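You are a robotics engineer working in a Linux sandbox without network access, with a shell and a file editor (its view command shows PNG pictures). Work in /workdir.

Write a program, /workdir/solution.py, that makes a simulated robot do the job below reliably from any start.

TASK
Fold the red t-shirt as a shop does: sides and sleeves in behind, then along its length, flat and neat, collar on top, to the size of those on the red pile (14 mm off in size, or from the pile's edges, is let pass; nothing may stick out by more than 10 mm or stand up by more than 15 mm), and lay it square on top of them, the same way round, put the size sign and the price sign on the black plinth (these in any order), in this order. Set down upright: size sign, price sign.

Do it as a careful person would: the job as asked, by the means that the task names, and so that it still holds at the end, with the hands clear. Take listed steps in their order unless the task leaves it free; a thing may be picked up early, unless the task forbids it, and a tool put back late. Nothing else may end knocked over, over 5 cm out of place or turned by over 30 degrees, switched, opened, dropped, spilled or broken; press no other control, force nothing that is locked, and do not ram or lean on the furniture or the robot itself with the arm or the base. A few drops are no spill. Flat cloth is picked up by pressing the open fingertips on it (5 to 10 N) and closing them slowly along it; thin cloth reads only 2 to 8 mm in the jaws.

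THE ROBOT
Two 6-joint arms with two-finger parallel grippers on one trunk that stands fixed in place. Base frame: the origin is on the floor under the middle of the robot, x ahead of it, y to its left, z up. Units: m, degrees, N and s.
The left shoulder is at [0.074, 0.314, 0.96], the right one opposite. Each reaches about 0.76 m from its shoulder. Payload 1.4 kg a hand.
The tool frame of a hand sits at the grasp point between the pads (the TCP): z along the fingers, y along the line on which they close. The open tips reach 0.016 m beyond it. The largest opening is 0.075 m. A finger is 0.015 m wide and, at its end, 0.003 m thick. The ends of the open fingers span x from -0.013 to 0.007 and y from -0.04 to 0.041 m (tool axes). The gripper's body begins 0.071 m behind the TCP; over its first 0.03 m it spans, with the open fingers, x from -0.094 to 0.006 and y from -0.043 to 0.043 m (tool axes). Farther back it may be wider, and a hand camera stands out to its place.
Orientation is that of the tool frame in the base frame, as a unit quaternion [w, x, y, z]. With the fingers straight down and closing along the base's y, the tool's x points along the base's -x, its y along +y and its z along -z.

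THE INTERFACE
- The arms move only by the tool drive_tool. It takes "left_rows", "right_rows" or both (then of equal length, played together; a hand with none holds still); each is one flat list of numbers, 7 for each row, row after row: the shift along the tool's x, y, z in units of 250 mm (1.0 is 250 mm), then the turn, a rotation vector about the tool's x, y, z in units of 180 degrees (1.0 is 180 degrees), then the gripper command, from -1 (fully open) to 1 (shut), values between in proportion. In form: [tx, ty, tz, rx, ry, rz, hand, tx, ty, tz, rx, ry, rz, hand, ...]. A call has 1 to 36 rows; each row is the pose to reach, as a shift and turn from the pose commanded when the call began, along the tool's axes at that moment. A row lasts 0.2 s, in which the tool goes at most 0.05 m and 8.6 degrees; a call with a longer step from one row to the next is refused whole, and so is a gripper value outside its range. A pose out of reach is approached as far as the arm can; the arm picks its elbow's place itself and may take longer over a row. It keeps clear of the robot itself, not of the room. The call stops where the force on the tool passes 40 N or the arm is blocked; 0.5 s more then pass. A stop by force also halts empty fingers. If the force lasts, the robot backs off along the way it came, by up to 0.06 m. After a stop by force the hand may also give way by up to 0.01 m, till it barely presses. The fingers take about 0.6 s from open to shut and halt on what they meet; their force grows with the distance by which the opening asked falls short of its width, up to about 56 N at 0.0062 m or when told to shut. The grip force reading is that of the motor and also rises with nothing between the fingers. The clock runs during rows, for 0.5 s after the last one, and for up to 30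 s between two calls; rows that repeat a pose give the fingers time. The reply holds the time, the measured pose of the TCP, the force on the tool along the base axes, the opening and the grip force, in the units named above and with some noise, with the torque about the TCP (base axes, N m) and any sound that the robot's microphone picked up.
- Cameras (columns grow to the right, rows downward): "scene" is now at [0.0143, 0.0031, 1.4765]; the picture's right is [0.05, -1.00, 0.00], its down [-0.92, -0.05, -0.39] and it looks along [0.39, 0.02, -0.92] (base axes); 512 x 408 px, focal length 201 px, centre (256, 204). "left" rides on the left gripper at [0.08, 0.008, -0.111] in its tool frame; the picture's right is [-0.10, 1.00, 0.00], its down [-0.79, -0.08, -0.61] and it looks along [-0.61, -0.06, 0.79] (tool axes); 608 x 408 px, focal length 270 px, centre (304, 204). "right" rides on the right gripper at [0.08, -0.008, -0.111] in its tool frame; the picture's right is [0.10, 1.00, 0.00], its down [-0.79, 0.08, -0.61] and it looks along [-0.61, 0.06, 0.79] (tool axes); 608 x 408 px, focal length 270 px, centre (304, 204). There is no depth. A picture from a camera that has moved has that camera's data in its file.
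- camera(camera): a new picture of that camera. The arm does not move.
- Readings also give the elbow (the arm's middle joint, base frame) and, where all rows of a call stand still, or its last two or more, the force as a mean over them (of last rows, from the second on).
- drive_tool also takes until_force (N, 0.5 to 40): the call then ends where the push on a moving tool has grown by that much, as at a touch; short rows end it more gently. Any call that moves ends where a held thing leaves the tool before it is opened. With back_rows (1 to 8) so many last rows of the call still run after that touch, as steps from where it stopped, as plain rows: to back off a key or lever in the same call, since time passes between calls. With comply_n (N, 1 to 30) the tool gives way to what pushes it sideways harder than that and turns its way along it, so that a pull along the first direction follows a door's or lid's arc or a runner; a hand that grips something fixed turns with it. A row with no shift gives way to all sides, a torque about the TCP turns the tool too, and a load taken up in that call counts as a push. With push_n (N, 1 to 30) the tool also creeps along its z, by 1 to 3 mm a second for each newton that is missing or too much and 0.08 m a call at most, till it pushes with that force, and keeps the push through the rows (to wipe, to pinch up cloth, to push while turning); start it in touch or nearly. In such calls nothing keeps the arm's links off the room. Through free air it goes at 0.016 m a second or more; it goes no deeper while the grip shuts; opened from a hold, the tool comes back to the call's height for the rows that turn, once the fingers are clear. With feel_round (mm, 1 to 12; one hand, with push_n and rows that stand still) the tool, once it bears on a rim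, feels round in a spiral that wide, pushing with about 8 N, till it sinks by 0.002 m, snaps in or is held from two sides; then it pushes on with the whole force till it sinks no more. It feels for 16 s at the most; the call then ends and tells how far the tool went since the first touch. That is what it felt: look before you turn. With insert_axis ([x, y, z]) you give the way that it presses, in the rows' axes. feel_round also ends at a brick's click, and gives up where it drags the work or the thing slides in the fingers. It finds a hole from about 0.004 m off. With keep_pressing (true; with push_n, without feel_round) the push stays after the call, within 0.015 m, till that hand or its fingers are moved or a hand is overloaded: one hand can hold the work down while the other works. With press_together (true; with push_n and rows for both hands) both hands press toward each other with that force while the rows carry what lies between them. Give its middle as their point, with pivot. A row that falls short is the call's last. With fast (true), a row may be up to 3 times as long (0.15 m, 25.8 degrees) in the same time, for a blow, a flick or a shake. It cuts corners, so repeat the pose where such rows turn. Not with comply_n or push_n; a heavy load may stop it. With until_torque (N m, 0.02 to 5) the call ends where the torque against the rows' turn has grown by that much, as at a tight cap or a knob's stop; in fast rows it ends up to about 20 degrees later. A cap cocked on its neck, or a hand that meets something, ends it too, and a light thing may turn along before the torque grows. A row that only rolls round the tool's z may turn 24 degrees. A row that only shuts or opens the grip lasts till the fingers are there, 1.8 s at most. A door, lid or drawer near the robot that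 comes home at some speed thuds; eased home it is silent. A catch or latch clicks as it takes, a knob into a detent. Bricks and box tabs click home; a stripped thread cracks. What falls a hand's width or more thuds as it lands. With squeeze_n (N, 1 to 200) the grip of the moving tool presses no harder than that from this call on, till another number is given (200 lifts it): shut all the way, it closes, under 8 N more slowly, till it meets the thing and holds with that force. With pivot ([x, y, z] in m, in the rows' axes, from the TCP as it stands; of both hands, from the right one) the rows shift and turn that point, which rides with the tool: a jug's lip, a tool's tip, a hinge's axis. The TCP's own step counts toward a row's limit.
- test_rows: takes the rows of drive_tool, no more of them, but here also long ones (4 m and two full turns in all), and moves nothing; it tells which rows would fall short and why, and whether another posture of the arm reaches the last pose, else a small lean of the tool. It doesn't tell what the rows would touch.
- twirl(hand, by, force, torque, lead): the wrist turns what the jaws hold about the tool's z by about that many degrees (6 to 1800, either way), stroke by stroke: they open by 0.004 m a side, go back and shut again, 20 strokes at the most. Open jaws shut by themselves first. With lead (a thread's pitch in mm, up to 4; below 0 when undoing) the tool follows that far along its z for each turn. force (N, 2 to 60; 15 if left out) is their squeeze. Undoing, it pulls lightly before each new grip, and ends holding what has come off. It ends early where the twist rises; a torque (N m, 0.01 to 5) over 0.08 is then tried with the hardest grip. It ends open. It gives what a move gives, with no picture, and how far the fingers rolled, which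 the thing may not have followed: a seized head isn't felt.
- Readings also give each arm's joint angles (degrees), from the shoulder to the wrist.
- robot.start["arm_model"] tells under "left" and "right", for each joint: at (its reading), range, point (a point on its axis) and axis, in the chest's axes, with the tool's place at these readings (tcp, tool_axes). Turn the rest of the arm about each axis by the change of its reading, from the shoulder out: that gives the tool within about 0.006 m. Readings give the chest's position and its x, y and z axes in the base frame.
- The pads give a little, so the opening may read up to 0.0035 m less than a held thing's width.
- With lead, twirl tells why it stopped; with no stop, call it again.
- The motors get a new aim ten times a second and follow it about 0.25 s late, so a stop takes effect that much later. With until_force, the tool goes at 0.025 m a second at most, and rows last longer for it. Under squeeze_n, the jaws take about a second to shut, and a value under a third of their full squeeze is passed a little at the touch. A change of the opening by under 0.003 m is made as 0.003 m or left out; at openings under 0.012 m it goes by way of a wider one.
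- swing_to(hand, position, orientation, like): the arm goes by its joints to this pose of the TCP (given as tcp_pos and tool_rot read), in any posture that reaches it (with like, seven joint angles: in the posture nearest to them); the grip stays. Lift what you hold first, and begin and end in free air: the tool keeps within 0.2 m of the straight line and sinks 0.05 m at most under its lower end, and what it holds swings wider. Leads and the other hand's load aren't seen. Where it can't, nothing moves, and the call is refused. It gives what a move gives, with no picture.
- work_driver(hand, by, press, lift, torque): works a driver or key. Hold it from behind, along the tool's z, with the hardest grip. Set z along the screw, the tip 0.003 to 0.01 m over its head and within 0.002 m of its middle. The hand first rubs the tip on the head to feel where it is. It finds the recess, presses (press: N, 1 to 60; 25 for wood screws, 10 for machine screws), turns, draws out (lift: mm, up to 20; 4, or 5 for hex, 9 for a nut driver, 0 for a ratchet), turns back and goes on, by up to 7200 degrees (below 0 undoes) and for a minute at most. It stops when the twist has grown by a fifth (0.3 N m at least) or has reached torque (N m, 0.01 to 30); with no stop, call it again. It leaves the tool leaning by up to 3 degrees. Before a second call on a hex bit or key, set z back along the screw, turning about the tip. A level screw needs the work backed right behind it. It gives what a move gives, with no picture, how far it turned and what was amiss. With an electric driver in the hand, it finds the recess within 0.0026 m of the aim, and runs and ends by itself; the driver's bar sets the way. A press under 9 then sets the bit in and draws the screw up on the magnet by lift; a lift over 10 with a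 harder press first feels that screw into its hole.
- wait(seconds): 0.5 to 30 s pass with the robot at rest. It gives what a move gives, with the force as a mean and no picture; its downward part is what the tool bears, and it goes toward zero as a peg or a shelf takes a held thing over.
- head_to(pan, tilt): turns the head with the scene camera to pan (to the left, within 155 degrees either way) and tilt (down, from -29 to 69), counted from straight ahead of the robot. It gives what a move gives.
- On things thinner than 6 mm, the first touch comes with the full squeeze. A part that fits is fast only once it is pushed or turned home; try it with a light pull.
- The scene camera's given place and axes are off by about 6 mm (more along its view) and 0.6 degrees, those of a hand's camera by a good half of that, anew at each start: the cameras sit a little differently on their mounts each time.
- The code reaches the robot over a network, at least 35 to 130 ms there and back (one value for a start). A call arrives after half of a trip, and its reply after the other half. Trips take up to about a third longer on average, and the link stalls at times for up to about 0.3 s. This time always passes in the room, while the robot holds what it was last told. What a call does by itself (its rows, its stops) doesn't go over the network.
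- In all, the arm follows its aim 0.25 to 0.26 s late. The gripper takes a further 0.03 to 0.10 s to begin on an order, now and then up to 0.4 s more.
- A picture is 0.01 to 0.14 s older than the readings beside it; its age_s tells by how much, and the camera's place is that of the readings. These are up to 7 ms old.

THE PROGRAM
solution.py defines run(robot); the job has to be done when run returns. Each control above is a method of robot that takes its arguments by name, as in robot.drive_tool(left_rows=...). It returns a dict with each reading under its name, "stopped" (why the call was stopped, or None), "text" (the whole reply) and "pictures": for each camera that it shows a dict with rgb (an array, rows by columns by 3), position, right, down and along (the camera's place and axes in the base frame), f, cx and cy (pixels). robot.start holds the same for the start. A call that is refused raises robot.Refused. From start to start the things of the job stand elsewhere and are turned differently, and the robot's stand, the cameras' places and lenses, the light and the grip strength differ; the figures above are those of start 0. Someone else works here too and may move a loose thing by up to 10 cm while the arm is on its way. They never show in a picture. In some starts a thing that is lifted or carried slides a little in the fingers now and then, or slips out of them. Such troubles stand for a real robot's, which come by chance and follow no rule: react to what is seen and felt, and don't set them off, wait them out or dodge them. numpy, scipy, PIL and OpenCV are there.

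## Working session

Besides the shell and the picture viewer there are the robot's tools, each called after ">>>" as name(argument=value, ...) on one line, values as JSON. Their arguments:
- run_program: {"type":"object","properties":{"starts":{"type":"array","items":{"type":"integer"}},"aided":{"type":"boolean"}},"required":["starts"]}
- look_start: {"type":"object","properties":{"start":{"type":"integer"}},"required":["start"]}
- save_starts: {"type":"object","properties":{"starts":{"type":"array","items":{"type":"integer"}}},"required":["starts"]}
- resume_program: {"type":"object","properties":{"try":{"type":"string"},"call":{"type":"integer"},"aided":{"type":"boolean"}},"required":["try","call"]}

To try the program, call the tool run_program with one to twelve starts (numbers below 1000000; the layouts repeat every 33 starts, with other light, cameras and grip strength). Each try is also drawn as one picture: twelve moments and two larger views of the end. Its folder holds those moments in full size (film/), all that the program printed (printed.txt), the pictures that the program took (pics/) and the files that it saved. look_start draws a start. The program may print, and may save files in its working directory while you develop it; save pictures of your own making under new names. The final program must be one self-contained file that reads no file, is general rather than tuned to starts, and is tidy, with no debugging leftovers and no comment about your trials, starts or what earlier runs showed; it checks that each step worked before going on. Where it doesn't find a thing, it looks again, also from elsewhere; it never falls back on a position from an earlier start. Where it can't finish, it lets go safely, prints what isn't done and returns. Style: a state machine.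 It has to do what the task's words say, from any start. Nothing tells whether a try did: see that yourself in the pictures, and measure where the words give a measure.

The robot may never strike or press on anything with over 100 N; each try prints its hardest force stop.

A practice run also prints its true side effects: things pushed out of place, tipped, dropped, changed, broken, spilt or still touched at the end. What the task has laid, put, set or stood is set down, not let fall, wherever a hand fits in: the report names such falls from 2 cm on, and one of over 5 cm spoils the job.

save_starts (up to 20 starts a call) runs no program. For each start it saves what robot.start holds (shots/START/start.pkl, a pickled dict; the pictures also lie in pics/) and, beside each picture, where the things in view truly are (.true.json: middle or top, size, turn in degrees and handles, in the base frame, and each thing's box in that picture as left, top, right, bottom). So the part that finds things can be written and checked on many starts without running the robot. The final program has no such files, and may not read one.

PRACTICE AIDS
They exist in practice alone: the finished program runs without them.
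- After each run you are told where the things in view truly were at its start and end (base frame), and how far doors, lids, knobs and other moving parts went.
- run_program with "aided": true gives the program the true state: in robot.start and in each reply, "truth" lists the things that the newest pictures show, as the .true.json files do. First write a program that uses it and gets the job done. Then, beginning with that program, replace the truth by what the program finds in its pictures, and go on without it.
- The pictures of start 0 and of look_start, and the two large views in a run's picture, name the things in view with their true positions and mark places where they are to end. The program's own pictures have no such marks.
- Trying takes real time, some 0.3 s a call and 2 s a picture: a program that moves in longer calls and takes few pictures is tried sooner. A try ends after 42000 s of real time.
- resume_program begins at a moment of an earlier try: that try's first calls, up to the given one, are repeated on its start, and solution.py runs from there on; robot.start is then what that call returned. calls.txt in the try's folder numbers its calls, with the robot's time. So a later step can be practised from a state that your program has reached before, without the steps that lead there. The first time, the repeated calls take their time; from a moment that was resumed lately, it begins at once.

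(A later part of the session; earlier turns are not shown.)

```bash
cd /workdir; ls; wc -l src/*; cat dev/b.sh; cat src/a_geom.py src/b_view.py
```

```text
__pycache__
dev
old
pics
runs
shots
solution.py
src
start0
  221 src/a_geom.py
  180 src/b_view.py
   83 src/b_view2.py
  132 src/c_cal.py
  172 src/d_arms.py
  231 src/e_cloth.py
   92 src/e_pile.py
   95 src/f_signs.py
  293 src/g_job.py
 1499 total
#!/bin/sh
cd /workdir; cat src/[a-x]_*.py dev/dbg.py "$@" > solution.py; python3 -m py_compile solution.py && echo built
"""Folds the red t-shirt, lays it on the red pile and stands the two signs on the black plinth."""

import copy
import itertools

import cv2
import numpy as np
from scipy import ndimage, optimize, spatial
from scipy.spatial.transform import Rotation

# ---------------------------------------------------------------- geometry

HANDS = ("left", "right")
SIGN = {"left": 1, "right": -1}
UP = np.array([0.0, 0.0, 1.0])
TABLE = 0.74  # height of the table top in the calibrated frame
TIP = np.array([0.003, 0.0, 0.016])  # middle of the fingertips, tool frame
FULL_OPEN = 0.075
HAND_CAMERA = np.array([0.08, 0.0, -0.111])
HAND_BULK = np.array([*itertools.product((-0.094, -0.044, 0.006), (-0.055, 0, 0.055), (-0.071, -0.1)),
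                      *itertools.product((0.055, 0.08, 0.105), (-0.025, 0, 0.025), (-0.086, -0.111, -0.136))])
UPPER_ARM, FOREARM, WRIST, HAND, FINGER_OFFSET = 0.264, 0.2522, 0.074, 0.1663, 0.044
ELBOW_OFFSET = 13.76


class Failed(Exception):
    """A step did not work."""


def vec(*values):
    return np.array(values, float)


def unit(v):
    return v / np.linalg.norm(v)


def wrap(angle, period=360):
    return (angle + period / 2) % period - period / 2


def bearing(v):
    return np.degrees(np.arctan2(v[1], v[0]))


def turn(axis, degrees):
    return Rotation.from_euler(axis, degrees, degrees=True).as_matrix()


def exp_turn(rotvec):
    return Rotation.from_rotvec(rotvec).as_matrix()


def log_turn(matrix):
    return Rotation.from_matrix(matrix).as_rotvec()


def attitude(yaw, tilt=0.0, side=0.0):
    """Fingers down and closing across the heading `yaw`, leaning ahead by `tilt` and to the left by `side`."""
    return turn("z", yaw) @ turn("y", -tilt) @ turn("x", side) @ np.diag([-1.0, 1.0, -1.0])


class Frame:
    """A place and a heading on the table: u runs along the heading, v to its left."""

    def __init__(self, origin, yaw):
        self.origin = vec(origin[0], origin[1], TABLE)
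        self.yaw = yaw
        self.axes = turn("z", yaw)

    def at(self, u, v, z=0.0):
        return self.origin + self.axes @ vec(u, v, z)

    def local(self, points):
        return (np.asarray(points)[..., :2] - self.origin[:2]) @ self.axes[:2, :2]

    def world(self, points):
        return np.asarray(points) @ self.axes[:2, :2].T + self.origin[:2]

    def moved(self, u, v, yaw=0.0):
        return Frame(self.at(u, v), self.yaw + yaw)

    def towards(self, other, share):
        return Frame(self.origin + (other.origin - self.origin) * share, self.yaw + (other.yaw - self.yaw) * share)

    def distance(self, other):
        return np.linalg.norm(other.origin - self.origin)

    def way_to(self, other):
        """The frames from this one to the other, in small steps."""
        count = int(max(self.distance(other) / 0.02, abs(other.yaw - self.yaw) / 6)) + 2
        return [self.towards(other, share) for share in np.linspace(0, 1, count)]


def arm_base(hand):
    return vec(0.06, 0.3 * SIGN[hand], 0.9602)


class Posture:
    """The arm's elbow-up posture for a pose of the TCP."""

    def __init__(self, hand, pos, rot):
        self.pos, self.rot, self.base = pos, rot, arm_base(hand)
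        fingers = rot[:, 2]
        self.cuff = pos - HAND * fingers - FINGER_OFFSET * rot[:, 0]
        swing = bearing(self.cuff - self.base)
        out, self.across, _ = turn("z", swing).T
        pitch = np.arctan2(fingers[2], fingers @ out)
        link = out * np.cos(pitch) + UP * np.sin(pitch)
        self.wrist = self.cuff - WRIST * link
        self.shoulder = self.base + 0.02 * out
        ahead, above = (self.wrist - self.shoulder) @ out, self.wrist[2] - self.shoulder[2]
        span = np.hypot(ahead, above)
        bend = np.arccos(np.clip((span**2 - UPPER_ARM**2 - FOREARM**2) / (2 * UPPER_ARM * FOREARM), -1, 1))
        rise = np.arctan2(above, ahead) + np.arctan2(FOREARM * np.sin(bend), UPPER_ARM + FOREARM * np.cos(bend))
        self.elbow = self.shoulder + UPPER_ARM * (out * np.cos(rise) + UP * np.sin(rise))
        self.pivot = np.cross(self.across, link)
        roll = np.arctan2(rot[:, 0] @ np.cross(fingers, self.pivot), rot[:, 0] @ self.pivot)
        sway = np.arcsin(np.clip(fingers @ self.across, -1, 1))
        lean, fold = 90 - np.degrees(rise), np.degrees(bend) + ELBOW_OFFSET
        self.joints = vec(swing, lean, fold, 90 - lean - fold - np.degrees(pitch), np.degrees(sway), np.degrees(roll))
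        self.slack = UPPER_ARM + FOREARM - span

    def reachable(self, slack=0.012):
        return self.slack >= slack and bool(np.all(np.abs(self.joints) <= (140, 112, 168, 84, 75, 113)))

    def error_model(self):
        """How the true pose (shift, turn) follows from joint offsets, sag under gravity and a shift of the base."""
        axes = np.array([UP, self.across, self.across, self.across, -self.pivot, self.rot[:, 2]])
        points = np.array([self.base, self.shoulder, self.elbow, self.wrist, self.cuff, self.cuff])
        jacobian = np.vstack([np.cross(axes, self.pos - points).T, axes.T])
        centres = [(self.shoulder + self.elbow) / 2, (self.elbow + self.wrist) / 2, (self.wrist + self.cuff) / 2,
                   self.cuff + 0.06 * self.rot[:, 2]]
        masses = (1.3, 1.0, 0.45, 1.1)
        load = [sum(m * axes[j] @ np.cross(c - points[j], -9.8 * UP) for c, m in zip(centres[j - 1:], masses[j - 1:]))
                for j in range(1, 5)]
        return np.hstack([jacobian, jacobian[:, 1:5] * load / (10, 5, 1, 0.3), np.eye(6)[:, :3]])


def forward(hand, joints):
    """The pose of the TCP for the joint angles of a Posture."""
    swing, lean, fold, pitch, sway, roll = joints
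    rot = turn("z", swing)
    pos = arm_base(hand) + 0.02 * rot[:, 0]
    for angle, length in ((lean, UPPER_ARM), (fold - ELBOW_OFFSET, FOREARM), (pitch + ELBOW_OFFSET, WRIST)):
        rot = rot @ turn("y", angle)
        pos = pos + length * rot[:, 2]
    rot = rot @ turn("x", -sway) @ turn("z", roll)
    return pos + rot @ vec(FINGER_OFFSET, 0, HAND), rot


def reachable(hand, tip, rot, slack=0.012):
    return Posture(hand, tip - rot @ TIP, rot).reachable(slack)


def lean_to_reach(hand, tip, rot, axis=None, most=50, slack=0.014):
    """`rot` leaned as little as needed to reach `tip`: about `axis`, or else straight away from the shoulder."""
    away = np.cross(unit((tip - arm_base(hand)) * (1, 1, 0)), UP)
    axis = away if axis is None else axis * np.sign(axis @ away)
    for angle in np.radians(np.arange(0, most + 0.1, 0.5)):
        leaned = exp_turn(axis * angle) @ rot
        if reachable(hand, tip, leaned, slack):
            return leaned
    raise Failed(f"the {hand} hand can't reach {np.round(tip, 2)}")


def least_tilt(hand, tip, yaw, slack=0.016):
    for tilt in range(48):
        if reachable(hand, tip, attitude(yaw, tilt), slack):
            return tilt
    raise Failed(f"the {hand} hand can't reach {np.round(tip, 2)}")


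def mirrored(half, other_half=None):
    """A closed outline from its left half, which is given in millimetres."""
    return np.vstack([half, np.multiply(half if other_half is None else other_half, (1, -1))[::-1]]) / 1000


def hull(points):
    return points[spatial.ConvexHull(points).vertices[::-1]]


def inside(points, polygon):
    """How deep the points lie within a convex polygon whose corners run clockwise."""
    sides = np.roll(polygon, -1, 0) - polygon
    normals = sides[:, ::-1] * (1, -1) / np.linalg.norm(sides, axis=1, keepdims=True)
    return (points[..., :2] @ normals.T - (polygon * normals).sum(1)).min(-1)


def gap(one, other):
    """The room between two convex polygons, below zero where they overlap."""
    return -inside(np.zeros(2), hull((one[:, None] - other).reshape(-1, 2)))


class Block:
    """A thing that stands on the table, or `base` over it."""

    def __init__(self, frame, polygon, top, base=0.0):
        self.frame, self.top, self.base = frame, top, base
        self.outline = hull(frame.world(polygon))


def keeps_clear(tip, rot, opening, blocks):
    """Whether the hand's body and camera are clear of the table, and they and the fingers clear of the blocks."""
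    fingers = [(x, y * (opening / 2 + thickness), z) for z, back, thickness in ((0.016, 0, 0.006), (-0.01, -0.02, 0.012),
               (-0.04, -0.042, 0.022)) for x in (back, 0.008) for y in (-1, 1)]
    points = tip + (np.vstack([HAND_BULK, fingers]) - TIP) @ rot.T
    return points[:len(HAND_BULK), 2].min() > TABLE + 0.008 and not any(
        ((inside(points, block.outline) > -0.006) & (points[:, 2] < TABLE + block.top + 0.006)).any() for block in blocks)


def polygon_offsets(points, polygon):
    """Each point's signed offset from the nearest side of a polygon, that side's normal, and the distance."""
    sides = np.roll(polygon, -1, 0) - polygon
    rel = points[:, None] - polygon
    rel = rel - np.clip((rel * sides).sum(-1) / (sides**2).sum(-1), 0, 1)[..., None] * sides
    nearest = np.linalg.norm(rel, axis=-1).argmin(1)
    rel = rel[np.arange(len(points)), nearest]
    normals = (sides[:, ::-1] * (-1, 1) / np.linalg.norm(sides, axis=1, keepdims=True))[nearest]
    return (rel * normals).sum(1), normals, np.linalg.norm(rel, axis=1)


# ---------------------------------------------------------------- pictures

class View:
    """A picture and the pose of its camera."""

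    def __init__(self, picture):
        self.rgb = np.ascontiguousarray(picture["rgb"])
        self.origin = np.array(picture["position"], float)
        axes = np.column_stack([picture["right"], picture["down"], picture["along"]])
        self.axes = Rotation.from_matrix(axes).as_matrix()
        self.focal = picture["f"]
        self.centre = vec(picture["cx"], picture["cy"]) - 0.5

    def corrected(self, mount, error=np.zeros(6), about=np.zeros(3)):
        """The view with its carrier moved by `error` about a point, and the camera moved by `mount` on it."""
        view = copy.copy(self)
        twist = exp_turn(error[3:])
        axes = twist @ self.axes
        view.origin = about + error[:3] + twist @ (self.origin - about) + axes @ mount[:3]
        view.axes = axes @ exp_turn(mount[3:])
        return view

    def without(self, frame, polygon, top):
        """The view with a thing on the table blacked out."""
        view = copy.copy(self)
        view.rgb = self.rgb.copy()
        for height in np.linspace(0, top, 5):
            outline = np.round(self.project(np.array([frame.at(*p, height) for p in polygon]))).astype(np.int32)
            cv2.fillPoly(view.rgb, [outline], 0)
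            cv2.polylines(view.rgb, [outline], True, 0, 3)
        return view

    def project(self, points):
        local = (points - self.origin) @ self.axes
        return self.centre + self.focal * local[..., :2] / np.maximum(local[..., 2:], 1e-6)

    def rays(self, pixels):
        plane = (np.asarray(pixels, float) - self.centre) / self.focal
        return np.concatenate([plane, np.ones_like(plane[..., :1])], -1) @ self.axes.T

    def lift(self, pixels, height):
        """The points at `height` over the table that the pixels show."""
        rays = self.rays(pixels)
        return self.origin + rays * (TABLE + height - self.origin[2]) / np.minimum(rays[..., 2:], -1e-3)

    def pixels(self):
        return np.moveaxis(np.indices(self.rgb.shape[:2])[::-1], 0, -1)

    def ground(self, height):
        return self.lift(self.pixels(), height)

    def sample(self, image, points):
        pixels = self.project(points).astype(np.float32)
        return cv2.remap(image, pixels[..., 0], pixels[..., 1], cv2.INTER_LINEAR)

    def redness(self):
        rgb = self.rgb.astype(np.float32)
        return (rgb[..., 0] - rgb[..., 1]) / (rgb[..., 0] + rgb[..., 1] + 10)

    def red_mask(self):
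        """Red cloth; the yellow sign is told from it by its lack of blue."""
        rgb = cv2.GaussianBlur(self.rgb, (0, 0), 0.7).astype(np.float32)
        red, green, blue = np.moveaxis(rgb, -1, 0)
        return ((red - green) / (red + green + 10) > 0.25) & (green - blue < red - green)

    def cloth_edges(self):
        """The border between red cloth and the bare table, to a fraction of a pixel."""
        redness, mask = self.redness(), self.red_mask()
        contours = cv2.findContours(mask.astype(np.uint8), cv2.RETR_EXTERNAL, cv2.CHAIN_APPROX_NONE)[0]
        pixels = np.vstack([np.zeros((0, 2), int)] + [c[:, 0] for c in contours if len(c) > 60])
        smooth = cv2.GaussianBlur(redness, (0, 0), 1.2)
        inward = np.column_stack([cv2.Sobel(smooth, cv2.CV_32F, *d)[pixels[:, 1], pixels[:, 0]]
                                  for d in ((1, 0), (0, 1))])
        inward /= np.linalg.norm(inward, axis=1, keepdims=True) + 1e-9
        line = (pixels[:, None] + np.arange(-5, 5.1, 0.25)[:, None] * inward[:, None]).T[::-1]
        profile = ndimage.map_coordinates(redness, line, order=1, cval=np.nan)
        bright = ndimage.map_coordinates(self.rgb[..., 0].astype(np.float32), line, order=1)
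        low, high = profile[:6].mean(0), profile[-6:].mean(0)
        shift = 5.125 - 0.25 * np.clip((profile - low) / (high - low + 1e-6), 0, 1).sum(0)
        good = (high - low > 0.2) & (np.abs(shift) < 2.5) & (bright[:6].mean(0) > 0.8 * bright[-6:].mean(0))
        return (pixels + shift[:, None] * inward)[good]


def table_grid(step, height, xs=(0.1, 0.9), ys=(-0.8, 0.8)):
    x, y = np.meshgrid(np.arange(*xs, step), np.arange(*ys, step), indexing="ij")
    return np.stack([x, y, np.full_like(x, TABLE + height)], -1)


# Outlines of the t-shirt. They begin at the hem, whose middle is the origin; u runs to the collar.
COLLAR = [(344.4, 54.5), (354.5, 45.7), (345.8, 29.5), (342, 16), (341, 1)]
OPEN_SIDE = [(0, 134.6), (205.6, 133.8), (191, 170), (265, 214), (275, 200), (296.3, 162), (318.3, 114.5)] + COLLAR
FOLDED_SIDE = [(0, 74), (100, 77), (270, 77), (334, 76)] + COLLAR
SHIRT, HALF_FOLDED, STRIP = mirrored(OPEN_SIDE), mirrored(FOLDED_SIDE, OPEN_SIDE), mirrored(FOLDED_SIDE)
HEM_CORNER, _, CUFF_LOW, CUFF_TOP, _, _, SHOULDER = SHIRT[:7]
CLOTH, FOLD_EDGE = 0.002, 0.005  # how high the outermost line of a flat edge and of a fold lies


def off_cuffs(local):
    return (np.abs(local[:, 1]) < 0.165) | (local[:, 0] > 0.264)


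def off_lower_sides(local):
    return (local[:, 0] > 0.15) | (np.abs(local[:, 1]) < 0.04)


def fit_outline(points, frame, polygon, keep=None, scales=(0.01, 0.005, 0.002, 0.002)):
    """Moves `frame` till its polygon lies on the points; also gives how many of them lie on it."""
    for scale in np.repeat(scales, 3):
        local = frame.local(points)
        offset, normal, distance = polygon_offsets(local, polygon)
        weight = (distance < 5 * scale) / (1 + (offset / scale) ** 2) * (keep(local) if keep else 1)
        rows = np.column_stack([normal, normal[:, 1] * local[:, 0] - normal[:, 0] * local[:, 1]])
        step = np.linalg.solve(rows.T @ (rows * weight[:, None]) + np.diag([0.1, 0.1, 0.001]),
                               rows.T @ (weight * offset))
        frame = frame.moved(step[0], step[1], np.degrees(step[2]))
    return frame, int((distance < 0.004).sum())


def match_outline(view, mask, polygon, height, yaws):
    """Where on the table the polygon covers the mask best, and how well."""
    step = 0.005
    middle = (polygon.min(0) + polygon.max(0)) / 2
    half = int(np.linalg.norm(polygon - middle, axis=1).max() / step) + 6
    grid = table_grid(step, height, xs=(0.0, 1.0))
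    seen = view.sample(mask.astype(np.float32), grid)
    best = (0.0, None)
    for yaw in yaws:
        inside = np.zeros((2 * half + 1,) * 2, np.uint8)
        corners = Frame((0, 0), yaw).world(polygon - middle) / step + half
        cv2.fillPoly(inside, [np.round(corners[:, ::-1]).astype(np.int32)], 1)
        kernel = 2.0 * inside - cv2.dilate(inside, np.ones((7, 7)))
        score = cv2.filter2D(seen, -1, kernel.astype(np.float32) / inside.sum(), borderType=cv2.BORDER_CONSTANT)
        if score.max() > best[0]:
            best = (score.max(), Frame(grid[np.unravel_index(score.argmax(), score.shape)], yaw).moved(*-middle))
    return best


def find_open_shirt(view):
    """The frame of the open shirt: origin in the middle of the hem, heading to the collar."""
    score, frame = match_outline(view, view.red_mask(), SHIRT, CLOTH, range(-45, 46, 3))
    if score < 0.75:
        raise Failed("no open red t-shirt in view")
    return fit_outline(view.lift(view.cloth_edges(), CLOTH), frame, SHIRT, off_cuffs)[0]


# Outlines, around their middles, of the pile and of the t-shirt when it is folded into a package.
WIDTH, LENGTH = 0.163, 0.178
PILE = mirrored([(-90, 55), (-81, 68), (-35, 76), (35, 77), (57, 74), (68, 57), (78, 41), (70, 22)])
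PACKAGE = mirrored([(-89, 75), (-40, 80), (20, 78), (70, 70), (78, 44)])
PILE_TOP, PACKAGE_TOP = 0.04, 0.024


def red_blobs(view):
    """Masks of the red things on the table that are about as large as a folded shirt."""
    labels, count = ndimage.label(ndimage.binary_fill_holes(view.red_mask()))
    seen = view.sample(labels.astype(np.float32), table_grid(0.005, 0.02))
    return [labels == k for k in range(1, count + 1) if 0.5 < (seen == k).sum() * 0.005**2 / (WIDTH * LENGTH) < 1.7]


def block_edges(view, frame, polygon, top):
    """The border of a rounded block; on the sides that face the camera it is the foot, on the others the top."""
    pixels = view.cloth_edges()
    local = frame.local(view.lift(pixels, top / 2))
    _, normals, distance = polygon_offsets(local, polygon)
    facing = ((frame.local(view.origin) - local) * normals).sum(1) > 0
    return view.lift(pixels, np.where(facing, 0.008, top - 0.008)[:, None])[distance < 0.03]


def find_block(view, polygon, top, near=None):
    """The frame of a folded shirt or a pile of them: the one nearest to `near`, and heading about as that does."""
    yaws = range(-48, 49, 3) if near is None else near.yaw + np.arange(-42, 43, 3)
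    found = [match_outline(view, blob, polygon * 1.05, top / 2, yaws) for blob in red_blobs(view)]
    found = [(score, frame) for score, frame in found if score > 0.6]
    if not found:
        raise Failed("no folded red t-shirt in view")
    frame = max(found, key=lambda f: f[0] if near is None else -np.linalg.norm(f[1].origin - near.origin))[1]
    for _ in range(2):
        frame = fit_outline(block_edges(view, frame, polygon, top), frame, polygon, scales=(0.008, 0.004))[0]
    return frame
```

```bash
cd /workdir; cat src/d_arms.py src/e_cloth.py
```

```text
# ---------------------------------------------------------------- arms

ROW_SECONDS, ROW_SHIFT, ROW_TURN, MAX_ROWS = 0.2, 0.045, 7.5, 36
PARK = vec(65, 15, 85, 78, 0, 0)


class Arms:
    """Moves the fingertips in the calibrated frame."""

    def __init__(self, robot):
        self.robot = robot
        self.calibration = Calibration()
        self.reading = robot.wait(seconds=0.5)
        self.aim = {hand: self.read_pose(hand) for hand in HANDS}
        self.opening = {hand: self.width(hand) for hand in HANDS}

    def read_pose(self, hand):
        w, x, y, z = self.reading[hand + "_tool_rot"]
        return np.array(self.reading[hand + "_tcp_pos"], float), Rotation.from_quat([x, y, z, w]).as_matrix()

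    def width(self, hand):
        return self.reading[hand + "_gripper_width"]

    def tip(self, hand, pose=None):
        """Where the fingertips are, and the tool's attitude."""
        pos, rot = self.calibration.to_true(hand, *(pose or self.read_pose(hand)))
        return pos + rot @ TIP, rot

    def target(self, hand):
        """Where the fingertips were last sent."""
        return self.tip(hand, self.aim[hand])

    def shot(self, camera):
        view = View(self.robot.camera(camera=camera)["pictures"][camera])
        return camera, view, None if camera == "scene" else self.read_pose(camera)

    def look(self, camera):
        return self.calibration.view(*self.shot(camera))

    def turn_head(self, pan, tilt):
        self.reading = self.robot.head_to(pan=pan, tilt=tilt)

    def play(self, rows, **options):
        """Plays each hand's rows of (position, attitude, opening), given as the readings count them."""
        for first in range(0, len(next(iter(rows.values()))), MAX_ROWS):
            arguments = {}
            for hand, own in rows.items():
                part, (start, axes) = own[first:first + MAX_ROWS], self.aim[hand]
                arguments[hand + "_rows"] = np.concatenate(
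                    [np.r_[(pos - start) @ axes / 0.25, log_turn(axes.T @ rot) / np.pi,
                           np.clip(1 - 2 * opening / FULL_OPEN, -1, 1)] for pos, rot, opening in part]).tolist()
                self.aim[hand], self.opening[hand] = part[-1][:2], part[-1][2]
            self.reading = self.robot.drive_tool(**arguments, **options)
            if self.reading["stopped"] or not all(self.arrived(hand) for hand in rows):
                self.aim.update({hand: self.read_pose(hand) for hand in rows})
                return False
        return True

    def arrived(self, hand):
        """Whether the hand is near its aim, after some time to catch up."""
        for _ in range(3):
            (pos, rot), (aim, axes) = self.read_pose(hand), self.aim[hand]
            if np.linalg.norm(pos - aim) < 0.045 and np.linalg.norm(log_turn(rot.T @ axes)) < 0.25:
                return True
            self.reading = self.robot.wait(seconds=0.5)
        return False

    def follow(self, paths, opening=None, speed=0.15, **options):
        """Takes each hand's fingertips straight through poses of (tip, attitude); the opening changes on the way."""
        stations = {hand: [self.aim[hand]] + [self.calibration.to_read(hand, tip - rot @ TIP, rot) for tip, rot in path]
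                    for hand, path in paths.items()}
        legs = {hand: [(pos, rot, to - pos, log_turn(rot.T @ to_rot)) for (pos, rot), (to, to_rot) in zip(own, own[1:])]
                for hand, own in stations.items()}
        counts = np.ceil(np.max([[max(np.linalg.norm(shift) / min(speed * ROW_SECONDS, ROW_SHIFT),
                                      np.degrees(np.linalg.norm(twist)) / ROW_TURN, 1) for _, _, shift, twist in own]
                                 for own in legs.values()], axis=0))
        rows = {}
        for hand, own in legs.items():
            poses = [(pos + shift * f, rot @ exp_turn(twist * f))
                     for (pos, rot, shift, twist), count in zip(own, counts) for f in np.arange(1, count + 1) / count]
            first = self.opening[hand]
            openings = np.linspace(first, first if opening is None else opening, len(poses) + 1)[1:]
            rows[hand] = [(*pose, width) for pose, width in zip(poses, openings)]
        return self.play(rows, **options)

    def move(self, hand, tip, rot=None, **options):
        return self.follow({hand: [(tip, self.target(hand)[1] if rot is None else rot)]}, **options)

    def shift(self, steps, **options):
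        """Moves each hand by its step, leaning it where the arm is too short."""
        paths = {}
        for hand, step in steps.items():
            tip, rot = self.target(hand)
            tips = [tip + step * f for f in np.linspace(0, 1, int(np.linalg.norm(step) / 0.03) + 2)[1:]]
            paths[hand] = [(t, lean_to_reach(hand, t, rot)) for t in tips]
        longest = max(map(len, paths.values()))
        return self.follow({hand: path + path[-1:] * (longest - len(path)) for hand, path in paths.items()}, **options)

    def trim(self, hand, tip, within=0.0015, **options):
        """Takes out what the soft joints fall short of `tip`."""
        for _ in range(3):
            miss = tip - self.tip(hand)[0]
            if np.linalg.norm(miss) < within:
                break
            self.move(hand, self.target(hand)[0] + np.clip(miss, -0.006, 0.006), **options)

    def catch_up(self, hands):
        """Brings fingertips that trail on the table to their aim: goes beyond it by as much, and back."""
        paths = {}
        for hand in hands:
            aim, rot = self.target(hand)
            beyond = aim + np.clip(aim - self.tip(hand)[0], -0.025, 0.025) * (1, 1, 0)
            paths[hand] = [(beyond, lean_to_reach(hand, beyond, rot, slack=0.008))] * 3 + [(aim, rot)]
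        return self.follow(paths, speed=0.07)

    def bear_down(self, hands, force):
        """Presses on the table with about this force, which follows from how far the soft arm gives."""
        for _ in range(3):
            steps = {}
            for hand in hands:
                tip, aim = self.tip(hand)[0], self.target(hand)[0]
                stiffness = np.interp(np.linalg.norm((tip - arm_base(hand))[:2]), (0.35, 0.6), (2300, 900))
                steps[hand] = np.clip(tip[2] - aim[2] - force / stiffness, -0.005, 0.005)
            if max(map(abs, steps.values())) < 0.0015:
                break
            self.follow({hand: [(self.target(hand)[0] + step * UP, self.target(hand)[1])]
                         for hand, step in steps.items()})

    def grip(self, hands, opening, rows=1, **options):
        return self.play({hand: [(*self.aim[hand], opening)] * rows for hand in hands}, **options)

    def height(self, hand):
        return self.tip(hand)[0][2] - TABLE

    def rise(self, hands, height, **options):
        """Lifts the fingertips to `height` over the table."""
        return self.shift({hand: UP * max(height - self.height(hand), 0) for hand in hands}, **options)

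    def swing(self, hand, joints, opening=None):
        """Goes to a posture by the joints, keeping above the things on the table."""
        start = Posture(hand, *self.aim[hand]).joints
        ends = [self.aim[hand][0][2], forward(hand, joints)[0][2]]
        for count in range(2, 200):
            fractions = np.linspace(0, 1, count)
            poses = []
            for f in (fractions + 0.5 - 0.5 * np.cos(np.pi * fractions)) / 2:
                posture = start + (joints - start) * f
                while forward(hand, posture)[0][2] < min(min(ends) + 0.1 * np.sin(np.pi * f), TABLE + 0.16) - 0.002:
                    posture[1] -= 0.25
                poses.append(forward(hand, posture))
            if all(np.linalg.norm(a[0] - b[0]) < ROW_SHIFT and np.degrees(np.linalg.norm(log_turn(a[1].T @ b[1])))
                   < ROW_TURN for a, b in zip(poses, poses[1:])):
                break
        opening = self.opening[hand] if opening is None else opening
        if not self.play({hand: [(*pose, opening) for pose in poses[1:]]}):
            raise Failed(f"the {hand} arm was stopped on its way")

    def travel(self, hand, tip, rot, opening=None):
        posture = Posture(hand, *self.calibration.to_read(hand, tip - rot @ TIP, rot))
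        if not posture.reachable(0.005):
            raise Failed(f"the {hand} hand can't reach {np.round(tip, 2)}")
        self.swing(hand, posture.joints, opening)

    def park(self, hand):
        """Takes the hand aside. There it hangs free, so it shows whether the robot has the same aim as the program."""
        for _ in range(3):
            self.swing(hand, PARK * (SIGN[hand], 1, 1, 1, 1, 1))
            if np.linalg.norm(self.read_pose(hand)[0] - self.aim[hand][0]) < 0.008:
                break
            self.aim[hand] = self.read_pose(hand)


# ---------------------------------------------------------------- handling cloth

PINCH_OPENING, PINCH_FORCE = 0.03, 10
HOLDS_CLOTH = 0.001  # the jaws read more than this with cloth between them


def holding(arms, hands):
    return all(arms.width(hand) > HOLDS_CLOTH for hand in hands)


def pinch(arms, grips, opening=PINCH_OPENING):
    """Sets one fingertip on the cloth and one beside its edge, and draws the outer one to the inner one.

    Each hand's grip is a point on the edge, the direction into the cloth and the hand's attitude.
    """
    middles = {hand: edge + inward * (opening / 2 - 0.004) for hand, (edge, inward, _) in grips.items()}
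    for hand, (_, _, rot) in grips.items():
        arms.travel(hand, middles[hand] + 0.05 * UP, rot, opening)
    for height, speed in ((0.008, 0.08), (-0.001, 0.03)):
        arms.follow({hand: [(middles[hand] + height * UP, rot)] for hand, (_, _, rot) in grips.items()}, speed=speed)
    arms.bear_down(list(grips), PINCH_FORCE)
    arms.play({hand: [(arms.aim[hand][0] + inward * opening / 2 * min(1.2 * shut, 1), arms.aim[hand][1],
                       opening * (1 - shut)) for shut in (0.18, 0.36, 0.54, 0.7, 1, 1)]
               for hand, (_, inward, _) in grips.items()})
    if not holding(arms, grips):
        raise Failed("the fingers did not catch the cloth")


def carry(arms, paths, speed):
    if not arms.follow(paths, speed=speed) or not holding(arms, paths):
        raise Failed("the cloth did not come along")


def smooth_out(arms, hands, direction, height, stroke):
    """Lets go and brushes on over the cloth, which lays the pinched edge flat."""
    arms.shift({hand: UP * (height - arms.height(hand)) for hand in hands}, opening=PINCH_OPENING)
    for _ in range(2):
        arms.shift({hand: UP * np.clip(height - arms.height(hand), -0.004, 0.004) + direction * stroke / 2
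                    for hand in hands}, speed=0.06)
    arms.rise(hands, height + 0.07)


def press_and_drag(arms, holds, frames, opening=0.04, depth=0.003, above=0.025):
    """Presses the open fingertips on the cloth and slides it over the table through the frames.

    Each hand's hold is a place and a heading in those frames.
    """
    paths = {hand: [] for hand in holds}
    for frame, (hand, (u, v, heading)) in itertools.product(frames, holds.items()):
        tip = frame.at(u, v, -depth)
        rot = lean_to_reach(hand, tip + 0.01 * UP, attitude(frame.yaw + heading), slack=0.018)
        paths[hand].append((tip + UP * abs(rot[2, 1]) * opening / 2, rot))

    def over_start(hand, height):
        tip, rot = paths[hand][0]
        return tip + height * UP, lean_to_reach(hand, tip + height * UP, rot, slack=0.016)

    for hand in sorted(holds, key=lambda hand: paths[hand][0][0][0]):
        if np.linalg.norm(arms.tip(hand)[0] - paths[hand][0][0]) > 0.15:
            arms.travel(hand, *over_start(hand, above + 0.045), opening)
    for height, speed in ((above + 0.045, 0.1), (above, 0.08), (0, 0.04)):
        arms.follow({hand: [over_start(hand, height)] for hand in holds}, speed=speed)
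    if not (arms.follow({hand: path[1:] for hand, path in paths.items()}, speed=0.07) and arms.catch_up(holds)):
        raise Failed("the hands were stopped while sliding the t-shirt")
    arms.rise(list(holds), above + 0.045)


# ---------------------------------------------------------------- the folds

CUFF_SLANT = bearing(CUFF_TOP - CUFF_LOW)
CORNER_FOLD = {"left": 0.078, "right": 0.072}  # how far from the shirt's middle the side folds are laid
SLEEVE_FOLD = {"left": 0.078, "right": 0.073}
CUFF_SHARE, SLEEVE_SHIFT = 0.7, (0.006, 0.018)
LENGTH_FOLD = 0.167  # how far from the hem the cross fold is laid
STRIP_LENGTH = STRIP[:, 0].max()
HEM_REACH = 0.6  # the farthest x to which the hands can bring the shoulders
LAY_GRIP, LAY_OPENING, HANG = (0.05, 0.056), 0.036, 0.18
LAY_TILT = {"left": 36, "right": 25}
LAY_PATH = ((-0.16, 0.18), (-0.15, 0.15), (-0.105, 0.115), (-0.055, 0.07), (-0.02, 0.035), (0, 0.018))


def flap_path(arms, hand, shirt, goal, top, headings, count):
    """The arc on which the hand turns a pinched flap over to the goal, given as for the shirt's left side."""
    sign = SIGN[hand]
    start = shirt.local(arms.tip(hand)[0]) * (1, sign)
    tilt, path = np.degrees(np.arccos(-arms.target(hand)[1][2, 2])), []
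    for share in np.linspace(0, 1, count + 1)[1:]:
        over = (1 - np.cos(np.pi * share)) / 2
        u, v = start + (goal - start) * (share, over)
        tip = shirt.at(u, sign * v, top * np.sin(np.pi * share) + 0.017 * share)
        yaw = shirt.yaw + sign * np.interp(over, (0, 1), headings)
        tilt = max(tilt, least_tilt(hand, tip, yaw, 0.016 + 0.004 * share))
        path.append((tip, attitude(yaw, tilt)))
    return path


def fold_corner(arms, hand, shirt):
    """Turns the corner of the hem over, which begins the side fold."""
    sign, fold, rot = SIGN[hand], CORNER_FOLD[hand], attitude(shirt.yaw)
    inward = -sign * rot[:, 1]
    pinch(arms, {hand: (shirt.at(0.022, sign * HEM_CORNER[1]), inward, rot)})
    u, v = shirt.local(arms.tip(hand)[0]) * (1, sign)
    carry(arms, {hand: flap_path(arms, hand, shirt, vec(u, 2 * fold - v), 0.6 * (v - fold), (0, 0), 8)}, 0.08)
    smooth_out(arms, (hand,), inward, 0.013, 0.03)


def find_sleeve(view, shirt, sign):
    """The frame in which the open shirt's outline fits one sleeve, which may have swung about its shoulder."""
    points = view.lift(view.cloth_edges(), CLOTH)
    u, v = (shirt.local(points) * (1, sign)).T
    points, shoulder = points[(u > 0.12) & (np.abs(v - 0.19) < 0.07)], SHOULDER * (1, sign)
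    fits = [fit_outline(points, shirt.moved(*shoulder, sign * swing).moved(*-shoulder), SHIRT,
                        lambda local: (sign * local[:, 1] > 0.148) & (local[:, 0] > 0.18), (0.01, 0.005, 0.002))
            for swing in (0, 10, 20)]
    sleeve, count = max(fits, key=lambda fit: fit[1])
    if count < 25:
        raise Failed("the sleeve does not lie open")
    return sleeve


def fold_sleeve(arms, hand, shirt, sleeve):
    """Turns the sleeve and the rest of its side over."""
    sign, fold = SIGN[hand], SLEEVE_FOLD[hand]
    cuff = sleeve.at(*(CUFF_LOW + CUFF_SHARE * (CUFF_TOP - CUFF_LOW)) * (1, sign))
    far = np.linalg.norm((cuff - arm_base(hand))[:2])
    yaw = sleeve.yaw + sign * (CUFF_SLANT - np.interp(far, (0.5, 0.56), (0, 20)))
    inward = -sign * attitude(yaw)[:, 1]
    tilt = max(least_tilt(hand, cuff + step, yaw) for step in (0.05 * UP, PINCH_OPENING * inward - 0.01 * UP))
    pinch(arms, {hand: (cuff, inward, attitude(yaw, tilt))})
    u, v = sleeve.local(arms.tip(hand)[0]) * (1, sign)
    headings = (sign * (yaw - shirt.yaw), -CUFF_SLANT)
    path = flap_path(arms, hand, shirt, vec(u, 2 * fold - v) + SLEEVE_SHIFT, 0.55 * (v - fold), headings, 12)
    carry(arms, {hand: path}, 0.1)
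    smooth_out(arms, (hand,), -sign * path[-1][1][:, 1], 0.013 if hand == "left" else 0.016, 0.05)


def side_profile(view, shirt, sign):
    """How far a folded side lies from the shirt's middle, at places from the hem to the shoulder."""
    u, v = (shirt.local(view.lift(view.cloth_edges(), FOLD_EDGE)) * (1, sign)).T
    bands = [v[(np.abs(u - along) < 0.012) & (v > 0.03) & (v < 0.24)] for along in np.arange(0.03, 0.3, 0.05)]
    if min(map(len, bands)) < 2:
        raise Failed("a side of the t-shirt is hidden")
    return np.array([np.median(band) for band in bands])


def turn_strip(arms, strip, goal):
    """Turns the strip round to the left, in two quarter turns."""
    start, end = strip.moved(STRIP_LENGTH / 2, 0), goal.moved(STRIP_LENGTH / 2, 0)
    middle = start.towards(end, 0.5)
    press_and_drag(arms, {"left": (0.115, 0.02, -15), "right": (-0.115, -0.045, -60)}, start.way_to(middle))
    press_and_drag(arms, {"left": (0.115, 0, -122), "right": (-0.11, -0.04, -165)}, middle.way_to(end))


def shoulder_corner(view, strip, sign):
    points = strip.local(view.lift(view.cloth_edges(), FOLD_EDGE)) * (1, sign)
    points = points[(np.abs(points - (0.32, 0.081)) < (0.06, 0.029)).all(1)]
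    if len(points) < 5:
        raise Failed("a shoulder of the t-shirt is hidden")
    outward = points.sum(1)
    return strip.at(*points[outward > outward.max() - 0.003].mean(0) * (1, sign))


def fold_across(arms, view, strip):
    """Takes the strip, whose collar points at the robot, by the shoulders and lays them on the hem.

    Gives the frame of the package that this makes.
    """
    tilt, headings, grips = 32, (58, 130), {}
    for hand in HANDS:
        yaw = strip.yaw + SIGN[hand] * headings[0]
        rot = attitude(yaw, tilt)
        inward = SIGN[hand] * rot[:, 1]
        corner = shoulder_corner(view, strip, -SIGN[hand])
        grips[hand] = (corner + 0.002 * inward - 0.006 * turn("z", yaw)[:, 0], inward, rot)
    pinch(arms, grips, 0.034)
    held = {hand: strip.local(arms.tip(hand)[0]) - (0, SIGN[hand] * 0.004) for hand in HANDS}
    pull = strip.origin[0] - HEM_REACH
    if pull > 0.005:
        carry(arms, {hand: [(strip.at(u + pull * share, v, z), grips[hand][2]) for share, z in ((0.2, 0.012), (1, 0.025))]
                     for hand, (u, v) in held.items()}, 0.08)
        strip = strip.moved(pull, 0)
    paths = {hand: [] for hand in HANDS}
    for over, (hand, (u, v)) in itertools.product((1 - np.cos(np.linspace(0, np.pi, 17)[1:])) / 2, held.items()):
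        height = np.interp(over, (0, 0.03, 0.12, 0.85, 1), (0.02, 0.045, 0.075, 0.075, 0.03))
        tip = strip.at(u + 2 * (LENGTH_FOLD - u) * over, v, height)
        rot = attitude(strip.yaw + SIGN[hand] * np.interp(over, (0, 1), headings), tilt)
        paths[hand].append((tip, lean_to_reach(hand, tip, rot, slack=0.016)))
    carry(arms, paths, 0.12)
    smooth_out(arms, HANDS, -strip.axes[:, 0], 0.027, 0.035)
    return strip.moved(LENGTH / 2, 0, -180)


def shift_package(arms, hand, package, goal):
    """Slides the package over the table, with the hand leaning ahead only, so that both fingers bear."""
    frames = package.way_to(goal)
    for tilt, heading in itertools.product(range(0, 46, 3), sorted(range(-90, 91, 10), key=abs)):
        if all(reachable(hand, frame.at(-0.008, 0, 0.01), attitude(frame.yaw + heading, tilt), 0.02) for frame in frames):
            break
    else:
        raise Failed(f"the {hand} hand can't reach the folded t-shirt")
    path = [(frame.at(-0.008, 0, -0.001), attitude(frame.yaw + heading, tilt)) for frame in frames]
    tip, rot = path[0]
    arms.travel(hand, tip + 0.08 * UP, lean_to_reach(hand, tip + 0.08 * UP, rot, slack=0.016), FULL_OPEN)
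    for height, speed in ((0.035, 0.08), (0, 0.04)):
        arms.move(hand, tip + height * UP, rot, speed=speed)
    if not (arms.follow({hand: path[1:]}, speed=0.07) and arms.catch_up([hand])):
        raise Failed("the hand was stopped while sliding the t-shirt")
    arms.rise([hand], 0.08)


def lay_on_pile(arms, package, pile):
    """Lifts the package by shoulders and hem, hangs it over the pile's near edge and lays it down from there."""
    def pose(hand, frame, u, v, z):
        tip = frame.at(u, SIGN[hand] * v, z)
        return tip, lean_to_reach(hand, tip, attitude(frame.yaw - 90 * SIGN[hand], LAY_TILT[hand]), most=65, slack=0.016)

    u, v = LAY_GRIP
    pinch(arms, {hand: (package.at(u + LAY_OPENING - 0.004, SIGN[hand] * v), -package.axes[:, 0],
                        pose(hand, package, u + 0.02, v, 0.05)[1]) for hand in HANDS}, LAY_OPENING)
    paths = {}
    for hand in HANDS:
        u = package.local(arms.tip(hand)[0])[0]
        paths[hand] = [pose(hand, package, u - 0.11 * (1 - np.cos(angle)), v + 0.002, HANG * np.sin(angle))
                       for angle in np.linspace(0, np.pi / 2, 7)[1:]]
        paths[hand] += [pose(hand, pile, u + 0.008 + back, v + 0.002, PILE_TOP + z) for back, z in LAY_PATH]
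    carry(arms, {hand: path[:7] for hand, path in paths.items()}, 0.1)
    carry(arms, {hand: path[7:] for hand, path in paths.items()}, 0.08)
    arms.grip(HANDS, PINCH_OPENING, 2)
    arms.shift({hand: 0.03 * pile.axes[:, 0] + 0.006 * UP for hand in HANDS}, speed=0.05)
    arms.rise(HANDS, PILE_TOP + 0.1)
```

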